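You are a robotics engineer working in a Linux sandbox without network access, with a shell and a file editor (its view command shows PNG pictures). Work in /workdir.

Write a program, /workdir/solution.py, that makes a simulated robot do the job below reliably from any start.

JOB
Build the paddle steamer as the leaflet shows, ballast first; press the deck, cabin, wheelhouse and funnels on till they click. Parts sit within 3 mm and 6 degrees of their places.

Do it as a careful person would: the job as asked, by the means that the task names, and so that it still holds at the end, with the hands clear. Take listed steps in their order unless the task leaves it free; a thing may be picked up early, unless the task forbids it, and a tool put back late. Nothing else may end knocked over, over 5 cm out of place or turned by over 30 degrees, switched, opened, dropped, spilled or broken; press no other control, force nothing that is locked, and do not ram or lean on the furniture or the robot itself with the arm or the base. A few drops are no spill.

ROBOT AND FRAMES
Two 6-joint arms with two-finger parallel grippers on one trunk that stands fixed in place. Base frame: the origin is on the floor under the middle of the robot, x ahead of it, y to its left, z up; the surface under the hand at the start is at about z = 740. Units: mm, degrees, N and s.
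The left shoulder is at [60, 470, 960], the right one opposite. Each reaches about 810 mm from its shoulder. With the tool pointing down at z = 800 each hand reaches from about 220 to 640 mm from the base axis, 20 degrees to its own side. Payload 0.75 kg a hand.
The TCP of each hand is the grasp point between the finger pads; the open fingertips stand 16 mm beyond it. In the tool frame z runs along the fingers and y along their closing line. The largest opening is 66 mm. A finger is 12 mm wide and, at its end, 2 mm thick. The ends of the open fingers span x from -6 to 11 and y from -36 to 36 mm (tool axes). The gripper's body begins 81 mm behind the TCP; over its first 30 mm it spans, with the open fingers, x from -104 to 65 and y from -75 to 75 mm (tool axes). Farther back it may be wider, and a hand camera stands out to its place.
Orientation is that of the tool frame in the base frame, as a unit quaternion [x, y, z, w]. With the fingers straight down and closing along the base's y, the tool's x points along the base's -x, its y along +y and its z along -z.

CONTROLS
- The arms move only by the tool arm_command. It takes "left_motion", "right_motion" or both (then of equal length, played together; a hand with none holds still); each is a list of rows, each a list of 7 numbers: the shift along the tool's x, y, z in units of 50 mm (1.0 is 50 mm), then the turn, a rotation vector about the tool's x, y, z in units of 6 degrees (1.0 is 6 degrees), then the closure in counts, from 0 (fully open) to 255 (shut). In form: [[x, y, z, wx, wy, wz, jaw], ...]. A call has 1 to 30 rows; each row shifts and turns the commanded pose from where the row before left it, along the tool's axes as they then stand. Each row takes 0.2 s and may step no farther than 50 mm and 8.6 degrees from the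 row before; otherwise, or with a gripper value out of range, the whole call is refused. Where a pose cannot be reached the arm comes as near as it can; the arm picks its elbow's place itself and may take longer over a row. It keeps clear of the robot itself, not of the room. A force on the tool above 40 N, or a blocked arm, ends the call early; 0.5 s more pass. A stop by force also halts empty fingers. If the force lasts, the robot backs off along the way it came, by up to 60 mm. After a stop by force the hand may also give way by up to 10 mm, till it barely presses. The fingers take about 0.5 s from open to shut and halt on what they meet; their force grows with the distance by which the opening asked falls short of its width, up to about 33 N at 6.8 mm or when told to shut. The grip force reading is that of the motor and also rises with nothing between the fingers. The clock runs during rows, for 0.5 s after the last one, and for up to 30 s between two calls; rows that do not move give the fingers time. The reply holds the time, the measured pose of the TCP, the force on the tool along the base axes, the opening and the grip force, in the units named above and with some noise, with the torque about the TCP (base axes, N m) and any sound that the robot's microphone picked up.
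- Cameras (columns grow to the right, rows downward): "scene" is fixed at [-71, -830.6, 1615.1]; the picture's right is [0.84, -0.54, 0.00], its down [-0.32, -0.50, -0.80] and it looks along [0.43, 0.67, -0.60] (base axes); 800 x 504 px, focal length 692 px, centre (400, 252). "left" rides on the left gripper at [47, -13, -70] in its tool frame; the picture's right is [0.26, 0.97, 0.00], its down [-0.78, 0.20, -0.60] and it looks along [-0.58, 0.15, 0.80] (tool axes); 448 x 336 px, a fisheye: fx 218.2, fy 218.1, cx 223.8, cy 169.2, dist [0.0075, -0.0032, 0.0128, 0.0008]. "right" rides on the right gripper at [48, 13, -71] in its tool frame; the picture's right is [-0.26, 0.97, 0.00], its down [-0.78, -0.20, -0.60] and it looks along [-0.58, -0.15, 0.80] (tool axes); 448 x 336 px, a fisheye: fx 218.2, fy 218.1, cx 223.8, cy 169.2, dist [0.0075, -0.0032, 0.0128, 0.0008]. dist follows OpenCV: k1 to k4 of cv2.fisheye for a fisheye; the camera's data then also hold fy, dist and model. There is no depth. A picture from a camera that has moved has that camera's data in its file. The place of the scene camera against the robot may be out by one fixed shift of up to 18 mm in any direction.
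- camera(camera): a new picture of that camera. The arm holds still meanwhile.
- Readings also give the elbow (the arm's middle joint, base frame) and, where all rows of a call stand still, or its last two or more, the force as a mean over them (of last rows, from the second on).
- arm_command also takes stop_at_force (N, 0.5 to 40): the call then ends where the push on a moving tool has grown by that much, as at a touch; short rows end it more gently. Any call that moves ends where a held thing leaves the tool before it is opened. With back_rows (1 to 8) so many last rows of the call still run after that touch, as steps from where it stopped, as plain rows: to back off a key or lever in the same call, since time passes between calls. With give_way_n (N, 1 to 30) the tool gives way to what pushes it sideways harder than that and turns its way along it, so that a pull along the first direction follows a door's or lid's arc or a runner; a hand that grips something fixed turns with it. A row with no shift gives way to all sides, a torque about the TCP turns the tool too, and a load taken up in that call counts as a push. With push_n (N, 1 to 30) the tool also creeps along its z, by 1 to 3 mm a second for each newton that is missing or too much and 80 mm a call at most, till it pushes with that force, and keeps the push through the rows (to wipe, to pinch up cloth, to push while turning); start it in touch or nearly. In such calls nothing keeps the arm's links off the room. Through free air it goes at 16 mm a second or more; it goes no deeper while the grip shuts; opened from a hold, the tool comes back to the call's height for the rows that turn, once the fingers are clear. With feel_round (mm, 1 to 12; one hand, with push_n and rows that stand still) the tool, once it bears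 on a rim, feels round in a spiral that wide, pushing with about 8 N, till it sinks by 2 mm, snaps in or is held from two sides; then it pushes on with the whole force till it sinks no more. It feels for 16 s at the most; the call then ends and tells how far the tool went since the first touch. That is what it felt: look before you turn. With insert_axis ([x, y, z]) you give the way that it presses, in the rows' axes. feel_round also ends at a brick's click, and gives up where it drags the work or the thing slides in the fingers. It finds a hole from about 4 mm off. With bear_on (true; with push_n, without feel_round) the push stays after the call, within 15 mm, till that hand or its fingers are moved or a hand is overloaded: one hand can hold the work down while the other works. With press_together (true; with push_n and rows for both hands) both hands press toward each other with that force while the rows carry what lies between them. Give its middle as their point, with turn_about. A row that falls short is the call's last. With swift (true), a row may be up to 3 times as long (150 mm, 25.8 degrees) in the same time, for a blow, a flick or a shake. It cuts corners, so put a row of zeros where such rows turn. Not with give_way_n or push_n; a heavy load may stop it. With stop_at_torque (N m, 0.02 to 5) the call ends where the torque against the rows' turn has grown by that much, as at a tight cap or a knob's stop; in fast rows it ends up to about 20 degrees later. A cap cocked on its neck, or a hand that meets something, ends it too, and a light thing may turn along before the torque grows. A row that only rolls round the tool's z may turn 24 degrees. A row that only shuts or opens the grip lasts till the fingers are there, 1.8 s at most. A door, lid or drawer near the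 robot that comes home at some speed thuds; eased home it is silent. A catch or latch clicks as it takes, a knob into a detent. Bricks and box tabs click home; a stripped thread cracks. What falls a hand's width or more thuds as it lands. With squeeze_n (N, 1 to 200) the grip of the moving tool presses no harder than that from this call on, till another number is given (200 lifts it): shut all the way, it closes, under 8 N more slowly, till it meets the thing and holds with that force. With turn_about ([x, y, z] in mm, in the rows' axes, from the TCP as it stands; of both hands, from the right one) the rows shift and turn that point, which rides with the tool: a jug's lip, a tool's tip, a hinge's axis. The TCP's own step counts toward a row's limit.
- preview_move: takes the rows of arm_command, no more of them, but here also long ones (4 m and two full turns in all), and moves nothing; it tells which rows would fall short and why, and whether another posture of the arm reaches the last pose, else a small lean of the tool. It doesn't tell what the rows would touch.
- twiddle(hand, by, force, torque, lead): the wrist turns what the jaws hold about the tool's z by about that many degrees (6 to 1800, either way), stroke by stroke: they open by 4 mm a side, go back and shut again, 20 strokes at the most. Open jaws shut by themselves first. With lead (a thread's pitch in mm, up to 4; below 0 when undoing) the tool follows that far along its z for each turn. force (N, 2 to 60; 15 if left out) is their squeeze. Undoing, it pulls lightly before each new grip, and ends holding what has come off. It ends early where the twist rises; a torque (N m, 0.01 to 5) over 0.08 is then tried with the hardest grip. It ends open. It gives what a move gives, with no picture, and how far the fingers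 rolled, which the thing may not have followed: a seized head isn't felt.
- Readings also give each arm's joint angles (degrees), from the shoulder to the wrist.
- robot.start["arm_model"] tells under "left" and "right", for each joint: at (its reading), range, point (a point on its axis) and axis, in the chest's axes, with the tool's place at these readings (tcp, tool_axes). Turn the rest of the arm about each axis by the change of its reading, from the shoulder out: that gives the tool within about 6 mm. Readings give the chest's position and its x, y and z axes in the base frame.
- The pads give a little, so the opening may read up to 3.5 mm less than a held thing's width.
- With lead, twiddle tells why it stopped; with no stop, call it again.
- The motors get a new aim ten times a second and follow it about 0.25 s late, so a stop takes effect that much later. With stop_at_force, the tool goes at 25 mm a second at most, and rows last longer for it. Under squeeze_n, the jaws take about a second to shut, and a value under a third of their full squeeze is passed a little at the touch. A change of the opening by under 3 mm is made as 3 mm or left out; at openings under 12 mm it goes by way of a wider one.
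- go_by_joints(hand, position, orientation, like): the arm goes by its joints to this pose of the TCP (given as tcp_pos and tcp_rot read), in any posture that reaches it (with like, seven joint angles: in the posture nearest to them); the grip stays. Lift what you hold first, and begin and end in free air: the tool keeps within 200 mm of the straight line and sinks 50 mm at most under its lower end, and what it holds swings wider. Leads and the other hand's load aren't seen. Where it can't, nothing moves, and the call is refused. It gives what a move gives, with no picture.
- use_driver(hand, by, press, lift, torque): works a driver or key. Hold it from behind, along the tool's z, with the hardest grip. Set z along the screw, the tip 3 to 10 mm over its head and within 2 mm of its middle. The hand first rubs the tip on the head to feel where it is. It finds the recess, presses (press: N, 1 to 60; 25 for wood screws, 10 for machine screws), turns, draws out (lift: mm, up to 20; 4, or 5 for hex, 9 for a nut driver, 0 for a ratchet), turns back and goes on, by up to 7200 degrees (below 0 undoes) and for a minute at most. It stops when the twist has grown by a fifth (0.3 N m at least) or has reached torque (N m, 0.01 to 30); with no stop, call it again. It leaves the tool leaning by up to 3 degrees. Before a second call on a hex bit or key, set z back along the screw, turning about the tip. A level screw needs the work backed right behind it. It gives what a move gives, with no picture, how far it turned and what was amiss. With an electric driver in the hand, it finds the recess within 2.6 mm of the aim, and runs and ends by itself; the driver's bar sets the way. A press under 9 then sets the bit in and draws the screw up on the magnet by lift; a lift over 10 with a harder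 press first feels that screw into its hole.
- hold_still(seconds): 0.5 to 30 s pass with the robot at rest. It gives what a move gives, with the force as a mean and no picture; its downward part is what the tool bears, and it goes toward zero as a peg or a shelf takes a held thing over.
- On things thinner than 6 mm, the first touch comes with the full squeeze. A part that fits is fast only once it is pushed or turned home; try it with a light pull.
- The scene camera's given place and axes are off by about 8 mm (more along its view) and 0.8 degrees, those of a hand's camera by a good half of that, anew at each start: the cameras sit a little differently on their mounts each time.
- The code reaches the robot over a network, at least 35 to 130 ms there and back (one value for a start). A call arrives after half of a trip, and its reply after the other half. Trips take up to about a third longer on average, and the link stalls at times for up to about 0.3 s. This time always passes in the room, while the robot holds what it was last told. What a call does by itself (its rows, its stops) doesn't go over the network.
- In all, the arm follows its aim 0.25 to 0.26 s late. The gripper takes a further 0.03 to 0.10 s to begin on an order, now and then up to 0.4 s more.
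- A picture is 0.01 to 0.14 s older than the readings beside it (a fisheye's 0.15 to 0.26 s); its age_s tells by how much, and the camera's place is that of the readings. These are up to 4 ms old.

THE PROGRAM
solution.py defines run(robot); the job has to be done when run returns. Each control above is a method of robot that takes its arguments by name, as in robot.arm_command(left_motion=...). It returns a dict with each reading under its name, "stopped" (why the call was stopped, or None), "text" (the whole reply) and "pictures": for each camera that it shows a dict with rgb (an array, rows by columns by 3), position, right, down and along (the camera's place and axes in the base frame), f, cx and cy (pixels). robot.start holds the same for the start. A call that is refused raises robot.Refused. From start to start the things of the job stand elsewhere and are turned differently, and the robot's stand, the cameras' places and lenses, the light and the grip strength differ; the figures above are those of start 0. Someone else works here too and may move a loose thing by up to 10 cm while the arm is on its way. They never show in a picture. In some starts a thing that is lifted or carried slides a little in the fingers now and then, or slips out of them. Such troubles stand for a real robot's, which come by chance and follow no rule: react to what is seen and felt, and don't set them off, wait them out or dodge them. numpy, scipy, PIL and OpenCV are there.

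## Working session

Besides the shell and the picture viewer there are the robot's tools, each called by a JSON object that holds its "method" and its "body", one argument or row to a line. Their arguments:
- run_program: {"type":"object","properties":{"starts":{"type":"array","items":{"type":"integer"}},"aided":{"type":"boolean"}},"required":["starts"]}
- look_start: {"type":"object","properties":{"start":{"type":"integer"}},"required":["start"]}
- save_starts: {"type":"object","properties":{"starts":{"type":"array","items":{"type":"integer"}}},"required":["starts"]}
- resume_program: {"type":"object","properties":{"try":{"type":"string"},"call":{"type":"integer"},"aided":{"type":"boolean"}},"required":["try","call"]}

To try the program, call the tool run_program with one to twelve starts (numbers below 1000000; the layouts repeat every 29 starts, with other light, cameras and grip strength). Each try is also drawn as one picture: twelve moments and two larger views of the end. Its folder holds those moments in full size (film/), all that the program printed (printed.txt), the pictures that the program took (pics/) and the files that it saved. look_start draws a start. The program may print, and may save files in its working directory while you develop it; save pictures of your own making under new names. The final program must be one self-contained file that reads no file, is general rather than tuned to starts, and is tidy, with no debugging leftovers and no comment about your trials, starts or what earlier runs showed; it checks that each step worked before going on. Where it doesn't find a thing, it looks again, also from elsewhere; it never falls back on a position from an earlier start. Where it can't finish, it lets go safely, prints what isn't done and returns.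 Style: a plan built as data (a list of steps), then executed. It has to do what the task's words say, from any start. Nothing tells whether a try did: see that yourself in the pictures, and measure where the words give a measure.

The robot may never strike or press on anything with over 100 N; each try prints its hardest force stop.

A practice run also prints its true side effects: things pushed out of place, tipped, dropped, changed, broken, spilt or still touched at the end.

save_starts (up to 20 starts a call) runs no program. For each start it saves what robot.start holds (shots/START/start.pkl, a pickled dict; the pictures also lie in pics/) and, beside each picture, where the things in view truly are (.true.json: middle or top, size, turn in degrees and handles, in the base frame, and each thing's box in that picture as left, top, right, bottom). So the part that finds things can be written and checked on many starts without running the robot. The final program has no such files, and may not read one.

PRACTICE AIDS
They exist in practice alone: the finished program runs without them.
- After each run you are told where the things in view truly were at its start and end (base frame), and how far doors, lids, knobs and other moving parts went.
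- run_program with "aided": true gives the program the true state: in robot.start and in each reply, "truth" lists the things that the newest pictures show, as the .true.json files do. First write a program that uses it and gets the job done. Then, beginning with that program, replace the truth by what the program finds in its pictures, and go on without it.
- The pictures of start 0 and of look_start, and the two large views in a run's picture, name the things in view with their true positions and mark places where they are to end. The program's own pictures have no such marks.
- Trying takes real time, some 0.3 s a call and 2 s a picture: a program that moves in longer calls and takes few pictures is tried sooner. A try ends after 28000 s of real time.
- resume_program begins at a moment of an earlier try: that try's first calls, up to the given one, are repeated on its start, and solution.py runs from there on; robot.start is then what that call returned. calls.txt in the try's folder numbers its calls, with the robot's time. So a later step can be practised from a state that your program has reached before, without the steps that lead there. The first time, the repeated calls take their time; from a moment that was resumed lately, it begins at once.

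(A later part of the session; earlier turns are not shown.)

```bash
cd /workdir; cat src/e_fit.py src/f_search.py src/g_arm.py src/h_room.py
```

```text
# Schedules of (search reach, expected miss), both in pixels.
NEAR = ((4, 1.5), (3, 0.8))
MEDIUM = ((10, 4), (6, 2), *NEAR)
FAR = ((26, 10), (18, 7), (14, 5), *MEDIUM)


def doubt(shift, tilt, axes=None):
    """Covariance of a pose: deviations in mm and degrees, one for all three axes or one each."""
    scale = np.kron(np.eye(2), np.eye(3) if axes is None else axes) * np.r_[np.ones(3) * shift, np.ones(3) * tilt]
    return scale @ scale.T


def lever(offset):
    """Turns a small change of pose about one point into the same change about a point at that offset."""
    result = np.eye(6)
    result[:3, 3:] = np.radians(np.cross(np.eye(3), offset)).T
    return result


@dataclass
class Fit:
    frame: np.ndarray
    covariance: np.ndarray
    evidence: np.ndarray    # what the pictures alone tell, as an information matrix
    quality: float          # the share of the expected edges that the pictures bear out
    length: float           # of the expected edges, in pixels


def fit(views, solids, guess, prior, schedule, others=(), wobble=None, limit=500, start=None):
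    """Moves a rigid group of (shape, place) pairs till its edges lie on those in the pictures.

    prior is the covariance of the guess; wobble that of each camera's own pose, if it is uncertain.
    """
    frame = guess if start is None else start
    offsets = np.zeros((len(views), 6))
    belief = np.linalg.inv(prior)
    for reach, spread in schedule:
        found = []
        for view, offset in zip(views, offsets):
            seen = nudged(frame, offset)
            placed = [(shape, seen @ place) for shape, place in solids]
            found.append([])
            for solid in placed:
                edges = Edges(view, *solid, [*others, *(other for other in placed if other is not solid)], limit)
                if len(edges.points):
                    arms = apply(solid[1], edges.points) - seen[:3, 3]
                    found[-1].append((edges.search(reach), np.c_[edges.pull, np.radians(np.cross(arms, edges.pull))]))
        change, before = np.zeros(6), offsets.copy()
        for _ in range(4):
            evidence, pull, support, length, terms = np.zeros((6, 6)), np.zeros(6), 0, 1e-6, []
            for view, groups, offset, old in zip(views, found, offsets, before):
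                normal, right = np.zeros((6, 6)), np.zeros(6)
                for edges, slopes in groups:
                    misses, weights = edges.match(slopes @ (change + offset - old), spread)
                    support += edges.lengths @ np.where(edges.same, 0.25 * weights, weights)
                    length += edges.lengths @ np.where(edges.same, 0.08, 1)
                    weights = weights * edges.lengths * edges.clarity / (8 * spread ** 2)
                    normal += slopes.T @ (slopes * weights[:, None])
                    right += slopes.T @ (weights * misses)
                arm = lever(frame[:3, 3] - view.eye)
                slack = np.zeros((6, 6)) if wobble is None else arm @ wobble @ arm.T
                damp = np.linalg.inv(np.eye(6) + normal @ slack)
                terms.append((slack, damp @ (right + normal @ offset), damp @ normal))
                evidence, pull = evidence + terms[-1][2], pull + terms[-1][1]
            step = np.linalg.solve(evidence + belief, pull - belief @ (difference(frame, guess) + change))
            change += step
            offsets = np.array([slack @ (right - normal @ step) for slack, right, normal in terms])
        frame = nudged(frame, change)
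    return Fit(frame, np.linalg.inv(evidence + belief), evidence, support / length, length)
# ---------------------------------------------------------------- finding things in pictures


def silhouette(kind, frame, project, size):
    """A picture of the part's lofts, each in its own grey."""
    image = np.zeros(size, np.uint8)
    for number, loft in enumerate(kind.lofts):
        corners = np.round(project(apply(frame, loft.rings.reshape(-1, 3))) * 16).astype(np.int32)
        cv2.fillConvexPoly(image, cv2.convexHull(corners), 200 if number else 100, cv2.LINE_8, 4)
    return image


def grain(image, softness):
    """The strength and direction of an image's edges, in two channels that ignore which side is brighter."""
    image = np.atleast_3d(cv2.GaussianBlur(image.astype(np.float32), (0, 0), 0.7))
    across, down = (np.atleast_3d(cv2.Sobel(image, -1, *order)) / 8 for order in ((1, 0), (0, 1)))
    power = (across ** 2 + down ** 2).mean(2, keepdims=True)
    return np.dstack([(across ** 2 - down ** 2).mean(2), (2 * across * down).mean(2)]) / (power + softness ** 2)


def guesses(view, kind, pixel, span, ground, rest=UPRIGHT, lean=np.eye(3), count=2):
    """The poses, lying on the ground within the span of where the pixel looks, that best explain the picture there."""
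    height = kind.middle(kind.resting(lean @ turn(rest), ground * Z))[2]
    level = view.on_level(pixel, height)
    spot, cell = np.r_[level[:2], ground], kind.shape.radius / (26 if kind.shape.radius > 45 else 15)
    slant = np.linalg.norm(level - view.eye) / max(view.eye[2] - height, 1)
    half, slack = int(kind.shape.radius * min(slant, 2.2) * 1.15 / cell) + 3, int(span / cell) + 1
    steps = np.arange(-half - slack, half + slack + 1) * cell
    pixels = view.project(level + steps[None, :, None] * X + steps[:, None, None] * Y)
    open_ = view.shows(pixels) * sample(view.open, pixels)
    paint = (sample(view.like(kind.paint), pixels) - 0.5) * open_
    lines = grain(np.log(sample(view.rgb, pixels) + 30), 0.03) * cv2.erode(open_, np.ones((5, 5)))[..., None]
    scene = np.dstack([paint, cv2.GaussianBlur(lines, (0, 0), 1)]).astype(np.float32)

    def project(points):
        rays = points - view.eye
        flat = view.eye + rays * ((height - view.eye[2]) / np.minimum(rays[:, 2:], -1))
        return np.clip((flat - level)[:, :2] / cell + half, -1000, 1000)

    upright = abs(turn(rest)[2, 2])
    arc = 360 / (kind.folds or 360) if upright > 0.99 else 180 if kind.flips and upright < 0.1 else 360
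    found = []
    for yaw in np.arange(0, arc, 5 if kind.shape.radius > 100 else 15):
        frame = kind.resting(lean @ turn(Z * yaw) @ turn(rest), spot)
        drawn = painted = silhouette(kind, frame, project, (2 * half + 1,) * 2)
        if kind.paint == "steel":       # only its top shows the metal; the sides mirror the table
            painted = silhouette(kind, pose(Z * (2 * height - ground), np.diag([1, 1, 0])) @ frame, project, drawn.shape)
        inside, edges = (painted > 0).astype(np.float32), grain(drawn, 8)
        ring = cv2.dilate(inside, np.ones((5, 5))) - inside
        region = inside / (inside.sum() + 1) - ring / (ring.sum() + 1)
        template = np.dstack([region * (0.4 if kind.paint == "tan" else 1), edges / ((edges ** 2).sum() + 1)])
        _, score, _, place = cv2.minMaxLoc(cv2.matchTemplate(scene, template.astype(np.float32), cv2.TM_CCORR))
        found.append((score, yaw, shifted(frame, np.r_[np.subtract(place, slack), 0] * cell)))
    best = []
    for _, yaw, frame in sorted(found, key=lambda entry: -entry[0]):
        if all(abs((yaw - other + arc / 2) % arc - arc / 2) > 25 for other, _ in best):
            best.append((yaw, frame))
    return [frame for _, frame in best[:count]]
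# ---------------------------------------------------------------- the arms

UPPER_ARM, FOREARM, HAND = np.array([60.0, 0, 300]), 299.7, 199.6
JOINT_AXES = (Z, Y, Y, X, Y, X)
JOINT_RANGES = np.array([[-168, 168], [-95, 64], [27, 168], [-120, 120], [13, 119], [-169, 169]])
LINK_WEIGHTS = np.array([0, 7.75, 3.14, 4.02, 1.13, 5.4])      # N
SAG = np.array([0, 0.175, 0.16, 0.55, 0.25, 0])                # degrees that each joint gives per N m
FRICTION = np.array([0.28, 0.69, 0.43, 0.11, 0.07, 0.27])      # degrees by which each joint trails its command
WIDEST = 66.0
DOWN = np.diag([-1.0, 1, -1])


class Mishap(Exception):
    """Something did not go as planned; the step is tried afresh."""


class Arm:
    """One arm with its gripper and camera. Its poses and joint angles are the true ones, as far as they are known."""

    def __init__(self, robot, name):
        self.robot, self.name = robot, name
        self.side = 1 if name == "left" else -1
        self.shoulder = np.array([60.0, 470 * self.side, 960])
        self.offsets = np.zeros(6)          # true joint angles less the ones read
        self.jaw, self.sounds, self.parked = 0, "", False
        self.load, self.grip = None, None   # the thing in the fingers, and its pose in the tool's axes
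        self.note(robot.start)
        self.mount = inverse(self.tool) @ camera_pose(robot.start["pictures"][name])
        self.gains = np.ones(3)             # the camera's white balance
        self.command = None                 # unknown until the arm is given an absolute pose

    # Kinematics; these take one posture or a stack of them.

    def chain(self, joints):
        """The tool's pose, and the axis and place of each joint."""
        angles = np.asarray(joints, float) - [0, 0, 90, 0, 0, 0]
        rotation, place, axes, places = np.eye(3), self.shoulder, [], []
        for number, (axis, link) in enumerate(zip(JOINT_AXES, (0 * X, UPPER_ARM, FOREARM * X, 0 * X, 0 * X, HAND * X))):
            rotation = rotation @ turns(axis, angles[..., number])
            axes.append(rotation @ axis)
            places.append(place + 0 * axes[-1])
            place = place + rotation @ link
        return pose(place, rotation @ turn(Y * 90)), np.stack(axes, -2), np.stack(places, -2)

    def pose_at(self, joints):
        return self.chain(joints)[0]

    def slopes(self, joints, point):
        """How a point of the tool shifts and the tool turns for a degree of each joint."""
        tool, axes, places = self.chain(joints)
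        return np.c_[np.radians(np.cross(axes, apply(tool, point) - places)), axes].T

    def joints_for(self, tool):
        """The joint angles for a tool pose; NaN where it is too far."""
        wrist = tool[..., :3, 3] - HAND * tool[..., :3, 2] - self.shoulder
        span, upper = np.linalg.norm(wrist, axis=-1), np.linalg.norm(UPPER_ARM)
        with np.errstate(invalid="ignore"):
            rise = np.arccos((upper ** 2 + span ** 2 - FOREARM ** 2) / (2 * upper * span))
            bend = np.arccos((span ** 2 - upper ** 2 - FOREARM ** 2) / (2 * upper * FOREARM))
        crank = np.arctan2(UPPER_ARM[0], UPPER_ARM[2])
        waist = np.degrees(np.arctan2(wrist[..., 1], wrist[..., 0]))
        shoulder, elbow = np.degrees(np.arccos(wrist[..., 2] / span) - rise - crank), np.degrees(bend + crank)
        rest = (turns(Z, waist) @ turns(Y, shoulder + elbow - 90)).swapaxes(-1, -2) @ tool[..., :3, :3] @ turn(Y * -90)
        hand = np.degrees([np.arctan2(rest[..., 1, 0], -rest[..., 2, 0]), np.arccos(rest[..., 0, 0].clip(-1, 1)),
                           np.arctan2(rest[..., 0, 1], rest[..., 0, 2])])
        return np.stack([waist, shoulder, elbow, *hand], -1)

    def strain(self, tool):
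        """How awkward a pose is: 0 for an easy one, infinite for one out of reach."""
        joints = self.joints_for(tool)
        room = np.minimum(joints - JOINT_RANGES[:, 0], JOINT_RANGES[:, 1] - joints)
        return np.where((room > 0).all(-1), (np.clip(1 - room / [10, 10, 22, 50, 20, 10], 0, 1) ** 2).sum(-1), np.inf)

    def command_for(self, joints, direction=0, push=0):
        """The pose to command for these angles, allowing for gravity, friction and a downward push."""
        tool, axes, places = self.chain(joints)
        centres = np.array([places[0], places[1] + 0.7 * (places[2] - places[1]), places[2] + 0.35 * (places[3] - places[2]),
                            places[2] + 0.85 * (places[3] - places[2]), apply(tool, [0, 0, -155]), apply(tool, [15, 0, -95])])
        levers = np.einsum("ja,jla->jl", axes, np.cross(np.vstack([centres, tool[:3, 3]]) - places[:, None], -Z)) / 1000
        load = np.triu(levers[:, :6]) @ LINK_WEIGHTS - push * levers[:, 6]
        friction = FRICTION * [1, abs(load[1]) / 7, 1, 1, 1, 1]
        return self.pose_at(joints - self.offsets + direction * friction - SAG * load)

    # Readings

    def note(self, reply):
        """Takes in a reply. The angles are read coarsely, so the tool's read pose refines them."""
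        self.angles, self.gap = list(reply[self.name + "_joint angles"]), reply[self.name + "_finger_gap"]
        self.sounds += reply["text"]
        coarse = np.delete(self.angles, 2) * [-self.side, 1, 1, -self.side, 1, -self.side]
        read = pose(reply[self.name + "_tcp_pos"], Rotation.from_quat(reply[self.name + "_tcp_rot"]).as_matrix())
        slopes, error = self.slopes(coarse, (0, 0, 0)), difference(read, self.pose_at(coarse))
        self.read = coarse + slopes.T @ np.linalg.solve(slopes @ slopes.T + 3 * np.eye(6), error)
        if self.load:
            self.load.frame = self.tool @ self.grip

    @property
    def joints(self):
        return self.read + self.offsets

    @property
    def tool(self):
        return self.pose_at(self.joints)

    def snap(self):
        view = View(self.robot.camera(camera=self.name)["pictures"][self.name], self.gains)
        view.arm, view.read, view.gap = self, self.read, self.gap
        return self.placed(view)

    def placed(self, view):
        """Gives one of this arm's pictures the camera pose that the present calibration implies."""
        tool = self.pose_at(view.read + self.offsets)
        view.place(tool @ self.mount, fingers(view.gap, 0.4), tool)
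        return view

    # Motion

    def send(self, rows):
        for first in range(0, len(rows), 30):
            motion = [[float(value) for value in row] for row in rows[first:first + 30]]
            reply = self.robot.arm_command(**{self.name + "_motion": motion})
            self.note(reply)
            if reply["stopped"]:
                self.command = None
                raise Mishap(f"the {self.name} arm was stopped: {reply['stopped']}")

    def anchor(self):
        """Rows are steps from the last command, so that has to be known: sets it to where the arm is."""
        command = self.command_for(self.joints)
        self.note(self.robot.go_by_joints(hand=self.name, position=command[:3, 3].tolist(), like=self.angles,
                                          orientation=Rotation.from_matrix(command[:3, :3]).as_quat().tolist()))
        self.command = command

    def rows_to(self, command):
        step, self.command = inverse(self.command) @ command, command
        rotation = turn_vector(step)
        count = int(max(np.linalg.norm(step[:3, 3]) / 49, np.linalg.norm(rotation) / 8.5)) + 1
        return [[*step[:3, 3] @ turn(rotation * k / count) / (50 * count), *rotation / (6 * count), self.jaw]
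                for k in range(count)]

    def follow(self, path, push=0):
        """Goes through a list of postures, and then eases off so that the joints do not creep on."""
        if self.command is None:
            self.anchor()
        rows, turning, direction, self.parked = [], self.joints, np.zeros(6), False
        for joints in [*path, path[-1]]:
            moved = abs(joints - turning) > 0.025
            direction, turning = np.where(moved, np.sign(joints - turning), direction), np.where(moved, joints, turning)
            rows += self.rows_to(self.command_for(joints, direction, push))
        self.send(rows + self.rows_to(self.command_for(path[-1])))

    def line(self, start, end, pace):
        """The postures along a straight way between two poses, slowing down at its end."""
        change = difference(end, start)
        count = int(max(np.linalg.norm(change[:3]) / pace, np.linalg.norm(change[3:]) / 6)) + 1
        shares = [*np.arange(1, count) / count, 1 - 0.3 / count, 1]
        path = self.joints_for(np.array([nudged(start, change * share) for share in shares]))
        if np.isnan(path).any() or abs(np.diff(path, axis=0)).max() > 90:
            raise Mishap(f"the {self.name} arm cannot go straight there")
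        return list(path)

    def slide(self, tool, pace=12, push=0):
        self.follow(self.line(self.tool, tool, pace), push)

    def settle(self, tool, point=(0, 0, 0), tolerance=0.45, tries=3):
        """Takes out what is left of the error at a point of the tool, above all sideways.

        Small steps are left to the wrist, whose joints stick least.
        """
        slack, missed = np.array([tolerance, tolerance, 2, 1, 1, 1]), np.zeros(6)
        for _ in range(tries):
            joints, now = self.joints, self.tool
            error = np.r_[apply(tool, point) - apply(now, point), difference(tool, now)[3:]] / slack
            if abs(error).max() < 1:
                break
            slopes, reluctance = self.slopes(joints, point) / slack[:, None], np.array([30, 15, 15, 0.1, 0.1, 0.1])
            for _ in range(2):
                step = np.linalg.solve(slopes.T @ slopes + np.diag(reluctance), slopes.T @ error)
                reluctance = np.where(abs(step) < FRICTION * [0.3, 0.2, 0.3, 0, 0, 0.5], 1e9, 0.1)
            extra = np.where(missed * step > 0, 0.6 * missed, 0)
            self.follow([joints + (step + extra) / 2, joints + step + extra])
            missed = np.clip(joints + step + extra - self.joints, -0.3, 0.3)

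    def set_opening(self, opening, at_once=True):
        self.jaw = int(round(255 * np.clip(1 - opening / WIDEST, 0, 1)))
        if at_once:
            self.send([[0] * 6 + [self.jaw]] * 2)
# ---------------------------------------------------------------- what is where

TABLE = 740.0
TABLE_FROM, TABLE_TO = np.array([170, -680]), np.array([870, 680])
WOBBLE = doubt(0.8, 0.25)       # of a calibrated camera's pose
BODY = np.array([[-104, 65], [-75, 75], [-230, -81]])
CAMERA_BOX = np.array([[20, 72], [-40, 40], [-81, -62]])


@dataclass(eq=False)
class Thing:
    kind: Kind
    frame: np.ndarray
    covariance: np.ndarray = field(default_factory=lambda: doubt(2, 2))
    sure: bool = False          # it was seen from close by, and nothing has gone wrong since
    score: float = 2            # how well the pictures bear it out

    @property
    def solid(self):
        return self.kind.shape, self.frame

    @property
    def middle(self):
        return self.kind.middle(self.frame)

    @property
    def skin(self):
        return apply(self.frame, self.kind.skin)

    @property
    def level(self):
        return self.frame[2, 3] + self.kind.platform[1]

    @property
    def outward(self):
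        """The level directions out over each side of its platform."""
        outline = self.kind.platform[0]
        return np.cross(unit(np.c_[np.roll(outline, -1, 0) - outline, np.zeros(len(outline))]), Z) @ self.frame[:3, :3].T

    def beyond(self, points):
        """How far the points lie beyond each side of its platform."""
        outline, outward = self.kind.platform[0], self.outward[:, :2]
        corners = apply(self.frame, np.c_[outline, np.zeros(len(outline))])[:, :2]
        return points[..., :2] @ outward.T - (corners * outward).sum(1)

    def overlaps(self, other):
        near = np.linalg.norm(self.middle - other.middle) < self.kind.shape.radius + other.kind.shape.radius
        return near and (cKDTree(self.skin).query(other.skin)[0] < 4).mean() > 0.35


def gripper_corners(tools, openings):
    """For each tool pose, the four corners of the fingertips and then those of the gripper's body."""
    corners = np.array([*itertools.product((-1.5, 8.4), (-1.7, 1.7), (16,)), *itertools.product(*BODY), *itertools.product(*CAMERA_BOX)])
    spread = Y * np.sign(corners) * (np.arange(len(corners)) < 4)[:, None]
    return apply(tools, corners + spread * np.reshape(openings, (-1, 1, 1)) / 2)


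def clearance(tools, openings, points, enough=30):
    """For each tool pose, how near the gripper comes to the points, on its way in along its fingers too."""
    result = np.full(len(tools), float(enough))
    for number, (tool, half) in enumerate(zip(tools, np.broadcast_to(openings, len(tools)) / 2)):
        x, y, z = tool[:3, :3].T @ (points - tool[:3, 3]).T
        near = (z < 16 + enough) & (abs(y) < 75 + enough) & (abs(x + 16) < 88 + enough) & (z > BODY[2, 0] - enough)
        if near.any():
            x, y, z = x[near], abs(y[near]), z[near]
            back, front, outer = (np.interp(z, FINGER[:, 0], FINGER[:, column]) for column in (1, 2, 4))
            gaps = [np.max([back - x, x - front, half - y, y - half - outer, z - 16], 0)]
            gaps += [np.max([box[0, 0] - x, x - box[0, 1], y - box[1, 1], z - box[2, 1]], 0) for box in (BODY, CAMERA_BOX)]
            result[number] = min(enough, np.min(gaps))
    return result


class Room:
    def __init__(self):
        self.boards, self.leaflet = [], []
        self.loose = []         # parts that lie about
        self.boat = []          # the hull, and the parts fitted so far
        self.held = []

    @property
    def things(self):
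        return [*self.leaflet, *self.loose, *self.boat, *self.held]

    def lying(self, kind):
        """The loose parts of a kind, the surest first."""
        return sorted((thing for thing in self.loose if thing.kind is kind), key=lambda thing: -thing.score)

    def wanted(self, kind):
        return kind.count - sum(thing.kind is kind for thing in self.boat + self.held)

    def add(self, thing):
        """Takes a new find in among the loose parts, unless surer ones rule it out."""
        rivals = [other for other in self.things if other.overlaps(thing)]
        if thing.score > thing.kind.least - 0.3 and all(other in self.loose and other.score < thing.score for other in rivals):
            self.loose = [other for other in self.loose if other not in rivals] + [thing]
            extra = self.lying(thing.kind)[self.wanted(thing.kind):]
            self.loose = [other for other in self.loose if other not in extra]

    def obstacles(self, but=None):
        return np.vstack([np.zeros((1, 3))] + [thing.skin for thing in self.leaflet + self.loose + self.boat if thing is not but])

    @property
    def platforms(self):
        return [thing for thing in self.boards + self.boat if thing.kind.platform]

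    def ground(self, points, margin=0):
        """The height of the table, or of a board or the boat, under the points."""
        height = np.full(np.shape(points)[:-1], TABLE)
        for thing in self.platforms:
            height = np.where(thing.beyond(points).max(-1) < margin, np.maximum(height, thing.level), height)
        return height

    def headroom(self, points):
        return (points[..., 2] - self.ground(points, 2)).min(-1)
```

```bash
cd /workdir; cat src/j_scan.py src/k_ways.py src/l_survey.py
```

```text
# ---------------------------------------------------------------- keeping track of the loose parts

SEARCH_ORDER = ("deck", "cabin", "wheelhouse", "wheel", "lifebuoy", "funnel", "barrel", "mast", "pennant", "funnel top", "ballast")
STAND = 7           # a lifebuoy lies that much higher on its stand
GOOD = 1.2          # a score that leaves no doubt


def cover(view, kind, frame, others):
    """How well the colours bear out a part at a pose (-1 to 1), and the share of it that the picture can show."""
    corners = view.project(apply(frame, kind.shape.corners))
    step = max(0.8, np.ptp(corners, axis=0).max() / 45)
    grid = np.stack(np.meshgrid(*(np.arange(a - 4 * step, b + 5 * step, step) for a, b in zip(corners.min(0), corners.max(0)))), -1)
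    pixels = grid.reshape(-1, 2)
    rays = view.rays(pixels)
    depth, paints, normals = cast(view.eye, rays, [(kind.shape, frame)])
    other_depth, other_paints, _ = cast(view.eye, rays, others)
    clear, inside = view.shows(pixels) & (sample(view.open, pixels) > 0.5), np.isfinite(depth)
    shown = inside & clear & (depth < other_depth)
    ring = cv2.dilate(inside.reshape(grid.shape[:2]).astype(np.uint8), np.ones((9, 9))).ravel() & ~inside & clear
    ring = (ring > 0) & (other_paints != kind.paint)
    telling = shown & ((kind.paint != "steel") | (normals[:, 2] > 0.7))
    own = view.likeness(pixels[telling], paints[telling]) @ (other_paints[telling] != kind.paint) / (telling.sum() + 1)
    spill = 0.25 if kind.paint == "tan" else sample(view.like(kind.paint), pixels[ring]).sum() / (ring.sum() + 1)
    return own - spill, shown.sum() / (inside.sum() + 1)


def about_middle(kind, frame, covariance):
    """The covariance of a part's pose, from that of a frame at its middle."""
    arm = lever(frame[:3, 3] - kind.middle(frame))
    return arm @ covariance @ arm.T


def weigh(room, views, kind, guess, covariance, schedule=MEDIUM, but=None):
    """Fits a part to the pictures, and scores it by its edges and its colours."""
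    others = [thing.solid for thing in room.things if thing is not but and thing.score > thing.kind.least]
    found = fit(views, [(kind.shape, pose())], guess, about_middle(kind, guess, covariance), schedule, others,
                WOBBLE if len(views) > 1 else None, 160 * max(1, kind.shape.radius / 30))
    covers, shares = np.array([cover(view, kind, found.frame, others) for view in views]).T
    score = found.quality + covers @ shares / (shares.sum() + 1e-6) - 0.3 * max(0, 1.3 - shares.sum())
    thing = Thing(kind, found.frame, found.covariance, score=score)
    thing.q = found.quality  # DEV
    return thing


def best_views(views, point, radius):
    """The pictures, three at the most, that show the surroundings of a point best."""
    around = point + 0.6 * radius * np.array([X, Y, -X, -Y, 0 * X])
    worth = [(view.shows(view.project(around)) * sample(view.open, view.project(around))).mean()
             / np.linalg.norm(point - view.eye) for view in views]
    return [views[number] for number in np.argsort(worth)[::-1][:3] if worth[number] > 1 / 650]


def patches(room, view, kind):
    """The patches of a kind's paint, of about its size, that nothing known explains: promise, middle pixel and radius."""
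    mask, gap, speck = (view.like(kind.paint) * view.open > 0.5).astype(np.uint8), 5, 2
    if kind.paint == "tan":         # the table has the same colour, but lacks the sharp shading
        mask, gap, speck = cv2.erode(mask, np.ones((5, 5))) * (view.crispness() > 0.4), 25, 11
    for thing in room.things:
        if thing.score > thing.kind.least and (thing.kind.paint != "tan" or kind.paint in ("tan", "brown")):
            drawn = silhouette(thing.kind, thing.frame, lambda points: view.project(points).clip(-999, 999), mask.shape)
            mask *= cv2.dilate(drawn, np.ones((7, 7))) == 0
    mask = cv2.morphologyEx(cv2.morphologyEx(mask, cv2.MORPH_CLOSE, np.ones((gap, gap))), cv2.MORPH_OPEN, np.ones((speck, speck)))
    found = []
    for outline in cv2.findContours(mask, cv2.RETR_EXTERNAL, cv2.CHAIN_APPROX_NONE)[0]:
        middle, radius = cv2.minEnclosingCircle(outline)
        spot = view.on_level(middle, TABLE + 20)
        scale = np.linalg.norm(spot - view.eye) / view.focal[0]
        share = cv2.contourArea(cv2.convexHull(outline)) * scale ** 2 / kind.bulk
        if (0.2 < share < 4 and scale < 1.6 and angle_between(view.eye - spot, Z) < 55
                and (spot[:2] > TABLE_FROM).all() and (spot[:2] < TABLE_TO).all()):
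            crisp = np.percentile(sample(view.crispness(), outline[:, 0]), 30)
            found.append((crisp * min(share, 0.8, 1.2 / share) / scale, np.array(middle), radius * scale))
    return found


def footings(room, view, kind, pixel, rest):
    """The heights, and leans over a board's edge, at which a part seen at that pixel may lie."""
    height = kind.middle(kind.resting(turn(rest), 0 * Z))[2]
    found = [(TABLE, None)] * bool(room.ground(view.on_level(pixel, TABLE + height), -15) == TABLE)
    for thing in room.platforms:
        spot = view.on_level(pixel, thing.level + height)
        beyond = thing.beyond(spot)
        if beyond.max() < 10 and room.ground(spot, -8) < thing.level + 3:
            found.append((thing.level, None))
        if thing in room.boards and -10 < beyond.max() < kind.shape.radius + 8:
            found.append((TABLE, turn(np.cross(Z, thing.outward[beyond.argmax()]) * np.degrees(BOARD / 1.3 / kind.shape.radius))))
        if thing in room.boards and beyond.max() < 0 and kind.name == "lifebuoy":
            found.append((thing.level + STAND, None))
    return found


def explain(room, views, view, kind, pixel, span):
    """The likeliest way for a part of that kind to lie where one of the pictures has that pixel."""
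    views = list({view: 0, **dict.fromkeys(best_views(views, view.on_level(pixel, TABLE + 20), kind.shape.radius))})[:3]
    found = []
    for rest in kind.rests:
        for ground, lean in footings(room, view, kind, pixel, rest):
            covariance = doubt([5, 5, 0.8], [0.7, 0.7, 15]) if lean is None else doubt([5, 5, 3], [8, 8, 15])
            for guess in guesses(view, kind, pixel, span, ground, rest, np.eye(3) if lean is None else lean):
                found.append(weigh(room, views, kind, guess, covariance))
                found[-1].score -= 0.03 * (rest != kind.rests[0]) + 0.07 * (rest == INVERTED) + 0.04 * (lean is not None)
    for thing in found: thing.views = views  # DEV
    return sorted(found, key=lambda thing: -thing.score)[:1]


def scan(room, views):
    """Looks through the pictures for the parts that are still to be fitted and not well known yet."""
    for kind in (KINDS[name] for name in SEARCH_ORDER):
        tried = []
        while sum(thing.score > GOOD for thing in room.lying(kind)) < room.wanted(kind) and len(tried) < 8:
            options = [(promise, view, pixel, radius) for view in views for promise, pixel, radius in patches(room, view, kind)
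                       if not any(view is other and np.linalg.norm(pixel - place) < 6 for other, place in tried)]
            if not options:
                break
            _, view, pixel, radius = max(options, key=lambda option: option[0])
            tried.append((view, pixel))
            for thing in explain(room, views, view, kind, pixel, max(radius, kind.shape.radius) * 0.7):
                room.add(thing)
# ---------------------------------------------------------------- ways through the room

SIGHT = unit([-0.26, 0.08, 0.96])      # from a camera, in its tool's axes, to where the fingers hide least
LOOKING = np.array([turn(Z * yaw) @ DOWN @ turn(Y * pitch) @ turn(X * roll)
                    for yaw in range(0, 360, 20) for pitch in (-20, 0, 18, 36) for roll in (-24, 0, 24)])


def raised(arm, tool, height):
    """The pose brought up to a height, and drawn in as far as the arm needs for that."""
    tool = shifted(tool, Z * max(0, height - tool[2, 3]))
    inward = unit((arm.shoulder - tool[:3, 3]) * [1, 1, 0])
    tools = shifted(tool, inward * np.array([0, *range(6, 200, 6), *range(-6, -100, -6)])[:, None])
    easy = np.isfinite(arm.strain(tools))
    return tools[easy.argmax()] if easy.any() else None


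def travel(room, arm, goal, floor=TABLE + 70, margin=18):
    """Goes up, across and down to a pose, no higher than the things on the way ask for."""
    start, points, best = arm.tool, room.obstacles(), (-np.inf, None)
    tree = cKDTree(points)
    loads = [apply(inverse(start), thing.skin[::3]) for thing in room.held]
    opening = arm.gap if room.held else max(arm.gap, WIDEST * (1 - arm.jaw / 255))
    for lift in (0, 15, 30, 45, 60, 80, 105, 135, 170):
        corners = [raised(arm, tool, min(start[2, 3], goal[2, 3]) + lift) for tool in (start, goal)]
        if any(corner is None for corner in corners):
            break
        first, last = (arm.joints_for(corner) for corner in corners)
        count = int((abs(last - first) / [3.5, 4, 6, 7, 7, 7]).max()) + 2
        across = np.linspace(first, last, count)
        tools = arm.pose_at(np.linspace(first, last, 2 * count))
        spare = [clearance(tools, opening, points).min(), gripper_corners(tools, opening)[..., 2].min() - floor + margin]
        for load in loads:
            swept = apply(tools, load)
            spare += [tree.query(swept, distance_upper_bound=30)[0].min(), room.headroom(swept).min()]
        best = max(best, (min(spare), (corners, across)), key=lambda entry: entry[0])
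        if best[0] >= margin:
            break
    if best[0] < 5:
        raise Mishap(f"no free way for the {arm.name} arm")
    (up, over), across = best[1]
    path = [*(arm.line(start, up, 25) if not np.allclose(start, up) else []), *across]
    path += arm.line(over, goal, 20) if not np.allclose(over, goal) else [across[-1]]
    arm.follow(path)


def viewpoint(room, arm, target, distance, earlier=(), floor=TABLE + 70):
    """The best pose from which the arm's camera sees a point, unlike the earlier ones: its cost and the pose."""
    reaches = distance * np.array([1, 1.2, 1.45, 1.75])
    sights = arm.mount[:3, 3] + SIGHT * [1, arm.side, 1] * reaches[:, None]
    tools = pose(target - np.einsum("rij,dj->dri", LOOKING, sights), LOOKING)
    costs = arm.strain(tools) + 3 * (reaches[:, None] / distance - 1)
    tools, costs = tools[np.isfinite(costs)], costs[np.isfinite(costs)]
    eyes, corners = apply(tools, arm.mount[None, :3, 3])[:, 0], gripper_corners(tools, WIDEST)
    slant = angle_between(eyes - target, Z)
    costs += (angle_between(tools[:, :3, 2], -Z) / 40) ** 2 + ((slant - 20) / 18) ** 2
    costs += abs(arm.joints_for(tools) - arm.joints).max(1) / 130
    for tool in earlier:
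        unlike = np.linalg.norm(turn_vector(tools[:, :3, :3] @ tool[:3, :3].T), axis=1)
        costs += 4 * np.exp(-(unlike / 60) ** 2 - (np.linalg.norm(tools[:, :3, 3] - tool[:3, 3], axis=1) / 200) ** 2)
    allowed = corners[..., 2].min(1) > floor
    if not room.leaflet:
        allowed &= corners[..., 0].max(1) < TABLE_TO[0] - 190
    points = room.obstacles()
    for number in np.flatnonzero(allowed)[np.argsort(costs[allowed])]:
        if clearance(tools[number, None], WIDEST, points)[0] > 22:
            return costs[number], tools[number]
    return np.inf, None


def park(room, arm):
    if not arm.parked:
        travel(room, arm, pose([300, 450 * arm.side, TABLE + 210], turn(Z * 60 * -arm.side) @ DOWN))
        arm.parked = True
# ---------------------------------------------------------------- the first look round, and calibration

OFFSET_DOUBT = np.array([1.2, 0.6, 0.6, 3, 2.5, 3])
CELL = 4
TABLE_CELLS = np.stack(np.meshgrid(*(np.arange(a, b, CELL) for a, b in zip(TABLE_FROM, TABLE_TO)), TABLE + BOARD), -1)[:, :, 0]
WOOD = np.array([1.15, 1, 0.74])


def balance_white(arm, views):
    """Sets the camera's gains so that the table's wood has its usual colour."""
    wood = []
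    for view in views:
        pixels = view.project(TABLE_CELLS[10:-10, 10:-50])
        colours = sample(view.rgb, pixels[view.shows(pixels) & (sample(view.open, pixels) == 1)])
        hue, saturation, value = cv2.cvtColor(colours[None] / 255, cv2.COLOR_RGB2HSV)[0].T
        wood.append(colours[(abs(hue - 40) < 18) & (saturation > 0.12) & (value > 0.3)])
    wood = np.vstack(wood)
    arm.gains = arm.gains * WOOD / np.median(wood / wood[:, 1:2], 0)
    for view in views:
        view.develop(arm.gains)


def find_mount(arm, views):
    """Finds how the camera sits on the hand, from where the fingers show in its pictures."""
    for view in views:
        view.frame, view.fingers = arm.mount, []
    about_camera = lever(-arm.mount[:3, 3])
    found = fit(views, [(fingers(views[0].gap), pose())], pose(), about_camera @ doubt(4.5, 0.3) @ about_camera.T,
                ((30, 12), (20, 8), *FAR[2:]), limit=600)
    arm.mount = inverse(found.frame) @ arm.mount
    for view in views:
        arm.placed(view)


def paint_map(views, paint):
    """How much each cell of the table looks like the paint; near pictures count most."""
    total, weight = 0, 1e-3
    for view in views:
        pixels = view.project(TABLE_CELLS)
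        clear = view.shows(pixels) * sample(view.open, pixels) * (300 / np.linalg.norm(TABLE_CELLS - view.eye, axis=-1)) ** 4
        total, weight = total + clear * sample(view.like(paint), pixels), weight + clear
    return total / weight


def hull_spot(views):
    red = cv2.blur(paint_map(views, "red"), (110 // CELL, 110 // CELL))
    return TABLE_CELLS[np.unravel_index(red.argmax(), red.shape)] - BOARD * Z


def find_boards(views):
    teal = cv2.morphologyEx((paint_map(views, "teal") > 0.5).astype(np.uint8), cv2.MORPH_CLOSE, np.ones((3, 3)))
    boards = []
    for outline in cv2.findContours(teal, cv2.RETR_EXTERNAL, cv2.CHAIN_APPROX_SIMPLE)[0]:
        middle, (length, width), yaw = cv2.minAreaRect(outline)
        if min(length, width) * CELL > 180:
            guess = pose([*TABLE_FROM + np.array(middle) * CELL, TABLE], turn(Z * (yaw + 90 * (length > width))))
            found = fit(views, [(KINDS["board"].shape, pose())], guess, doubt([15, 15, 0.1], [0.1, 0.1, 5]), FAR[1:-1],
                        wobble=doubt(2, 0.7), limit=200)
            boards.append(Thing(KINDS["board"], found.frame))
    return boards


def find_leaflet(views):
    """Tries places for the leaflet, and takes the one with most white just within its outline and least just beyond."""
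    kind = KINDS["leaflet"]
    foot = [(0, y, 10, 0, y, -20) for y in range(-200, 201, 40)]
    sides = [(0, 198 * side, z, 0, 225 * side, z) for side in (1, -1) for z in (10, 40, 70)]
    probes = apply(spin(Y * 27), np.reshape(foot + sides, (-1, 3)))
    probes[:, 0] += np.minimum(probes[:, 2], 0)
    probes[:, 2] = np.maximum(probes[:, 2], 0)
    frames = np.array([pose([x, y, TABLE], turn(Z * yaw)) for x in range(560, 840, 10) for y in range(-300, 301, 20)
                       for yaw in range(-12, 13, 4)])
    points, total, weight = apply(frames, probes), 0, 0.1
    for view in views:
        pixels = view.project(points)
        clear = view.shows(pixels) * sample(view.open, pixels) * (300 / np.linalg.norm(points - view.eye, axis=-1)) ** 2
        total, weight = total + clear * sample(view.like("white"), pixels), weight + clear
    white = total / weight
    guess = frames[(white[:, ::2] * (1 - white[:, 1::2])).sum(1).argmax()]
    return Thing(kind, fit(views, [(kind.shape, pose())], guess, doubt([10, 15, 0.1], [0.1, 1, 3]), FAR[1:-1],
                           wobble=doubt(2, 0.7), limit=200).frame)


def sighting(view, landmark, starts, prior, schedule):
    """What one picture tells of a landmark: its pose against the camera, and a weight for the errors of that."""
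    solids = [(landmark.kind.shape, pose())]
    found = max((fit([view], solids, start, prior, schedule, limit=300) for start in starts), key=lambda f: f.quality)
    found = fit([view], solids, found.frame, doubt(15, 5), NEAR, limit=900)
    if found.quality < 0.38 or found.length < 450:
        return []
    arm = lever(found.frame[:3, 3] - view.eye)
    spread = np.linalg.inv(found.evidence + 1e-4 * np.eye(6)) + doubt(0.5, [0.7, 0.7, 0.2]) + arm @ doubt(0.4, 0.1) @ arm.T
    return [(view, landmark, inverse(view.frame) @ found.frame, np.linalg.cholesky(np.linalg.inv(spread)).T)]


def calibrate(arms, sightings):
    """Finds the joints' offsets and the landmarks' places on the table that make all the sightings agree."""
    views, seen, relatives, weights = zip(*sightings)
    landmarks, reads = list(dict.fromkeys(seen)), np.array([view.read for view in views])
    which, owners = [landmarks.index(landmark) for landmark in seen], [arms.index(view.arm) for view in views]

    def unpack(values):
        frames = [nudged(landmark.frame, np.array([x, y, 0, 0, 0, yaw]) * 30)
                  for landmark, (x, y, yaw) in zip(landmarks, values[12:].reshape(-1, 3))]
        return values[:12].reshape(2, 6) * OFFSET_DOUBT, np.array(frames)

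    def misses(values):
        offsets, frames = unpack(values)
        cameras = np.array([arm.pose_at(reads + offset) @ arm.mount for arm, offset in zip(arms, offsets)])
        errors = difference(cameras[owners, np.arange(len(views))] @ relatives, frames[which])
        return np.r_[np.einsum("nij,nj->ni", weights, errors).ravel(), values]

    values = np.zeros(12 + 3 * len(landmarks))
    for loss in ("soft_l1", "cauchy"):
        values = least_squares(misses, values, loss=loss, f_scale=2, max_nfev=30).x
    calibrate.info = (misses(values)[:6 * len(views)].reshape(-1, 6), unpack(values)[0])  # DEV
    offsets, frames = unpack(values)
    for arm, offset in zip(arms, offsets):
        arm.offsets = offset
    for landmark, frame in zip(landmarks, frames):
        landmark.frame = frame


def look(room, arm, point, distance, earlier=(), floor=TABLE + 70):
    """Takes a picture of a point, from a side unlike those of the earlier pictures."""
    tool = viewpoint(room, arm, point, distance, [view.fingers[0][1] for view in earlier if view.arm is arm], floor)[1]
    if tool is None:
        raise Mishap(f"the {arm.name} camera cannot look there")
    arm.set_opening(WIDEST, at_once=False)
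    travel(room, arm, tool, floor - 5)
    return arm.snap()


def table_spots(arm):
    """Points on an arm's half of the table whose surroundings together cover it."""
    return [np.array([x, y * arm.side, TABLE]) for x, y in ((330, 200), (310, 450), (520, 450), (700, 450), (720, 260), (560, 210))]


def survey(room, arms):
    """Looks over the whole table with each camera, calibrates the arms, and finds what stands there."""
    views, sightings, hull = [], [], Thing(KINDS["hull"], pose())
    park(room, arms[1])
    for arm in arms:
        for spot in table_spots(arm):
            views.append(look(room, arm, spot, 235, views, TABLE + 125))
        balance_white(arm, views[-6:])
        find_mount(arm, views[-6:])
        hull.frame = pose(hull_spot(views))
        for _ in range(4):
            views.append(look(room, arm, hull.middle, 170, views, TABLE + 95))
            starts = guesses(views[-1], hull.kind, views[-1].project(hull_spot(views[-1:])), 90, TABLE)
            for found in sighting(views[-1], hull, starts, doubt(15, 5), FAR):
                sightings.append(found)
                hull.frame = hull.kind.resting(turn(Z * heading((views[-1].frame @ found[2])[:, 0])),
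                                               np.r_[hull.kind.middle(views[-1].frame @ found[2])[:2], TABLE])
        park(room, arm)
    if len(sightings) < 3:
        raise Mishap("the hull was not found")
    calibrate(arms, sightings)
    room.boards = find_boards([view.arm.placed(view) for view in views])
    calibrate(arms, [found for view in views for landmark in [*room.boards, hull]
                     for found in sighting(view, landmark, [landmark.frame], doubt(4, 1.5), MEDIUM)])
    room.leaflet, room.loose = [find_leaflet([view.arm.placed(view) for view in views])], [hull]
    scan(room, views)
```

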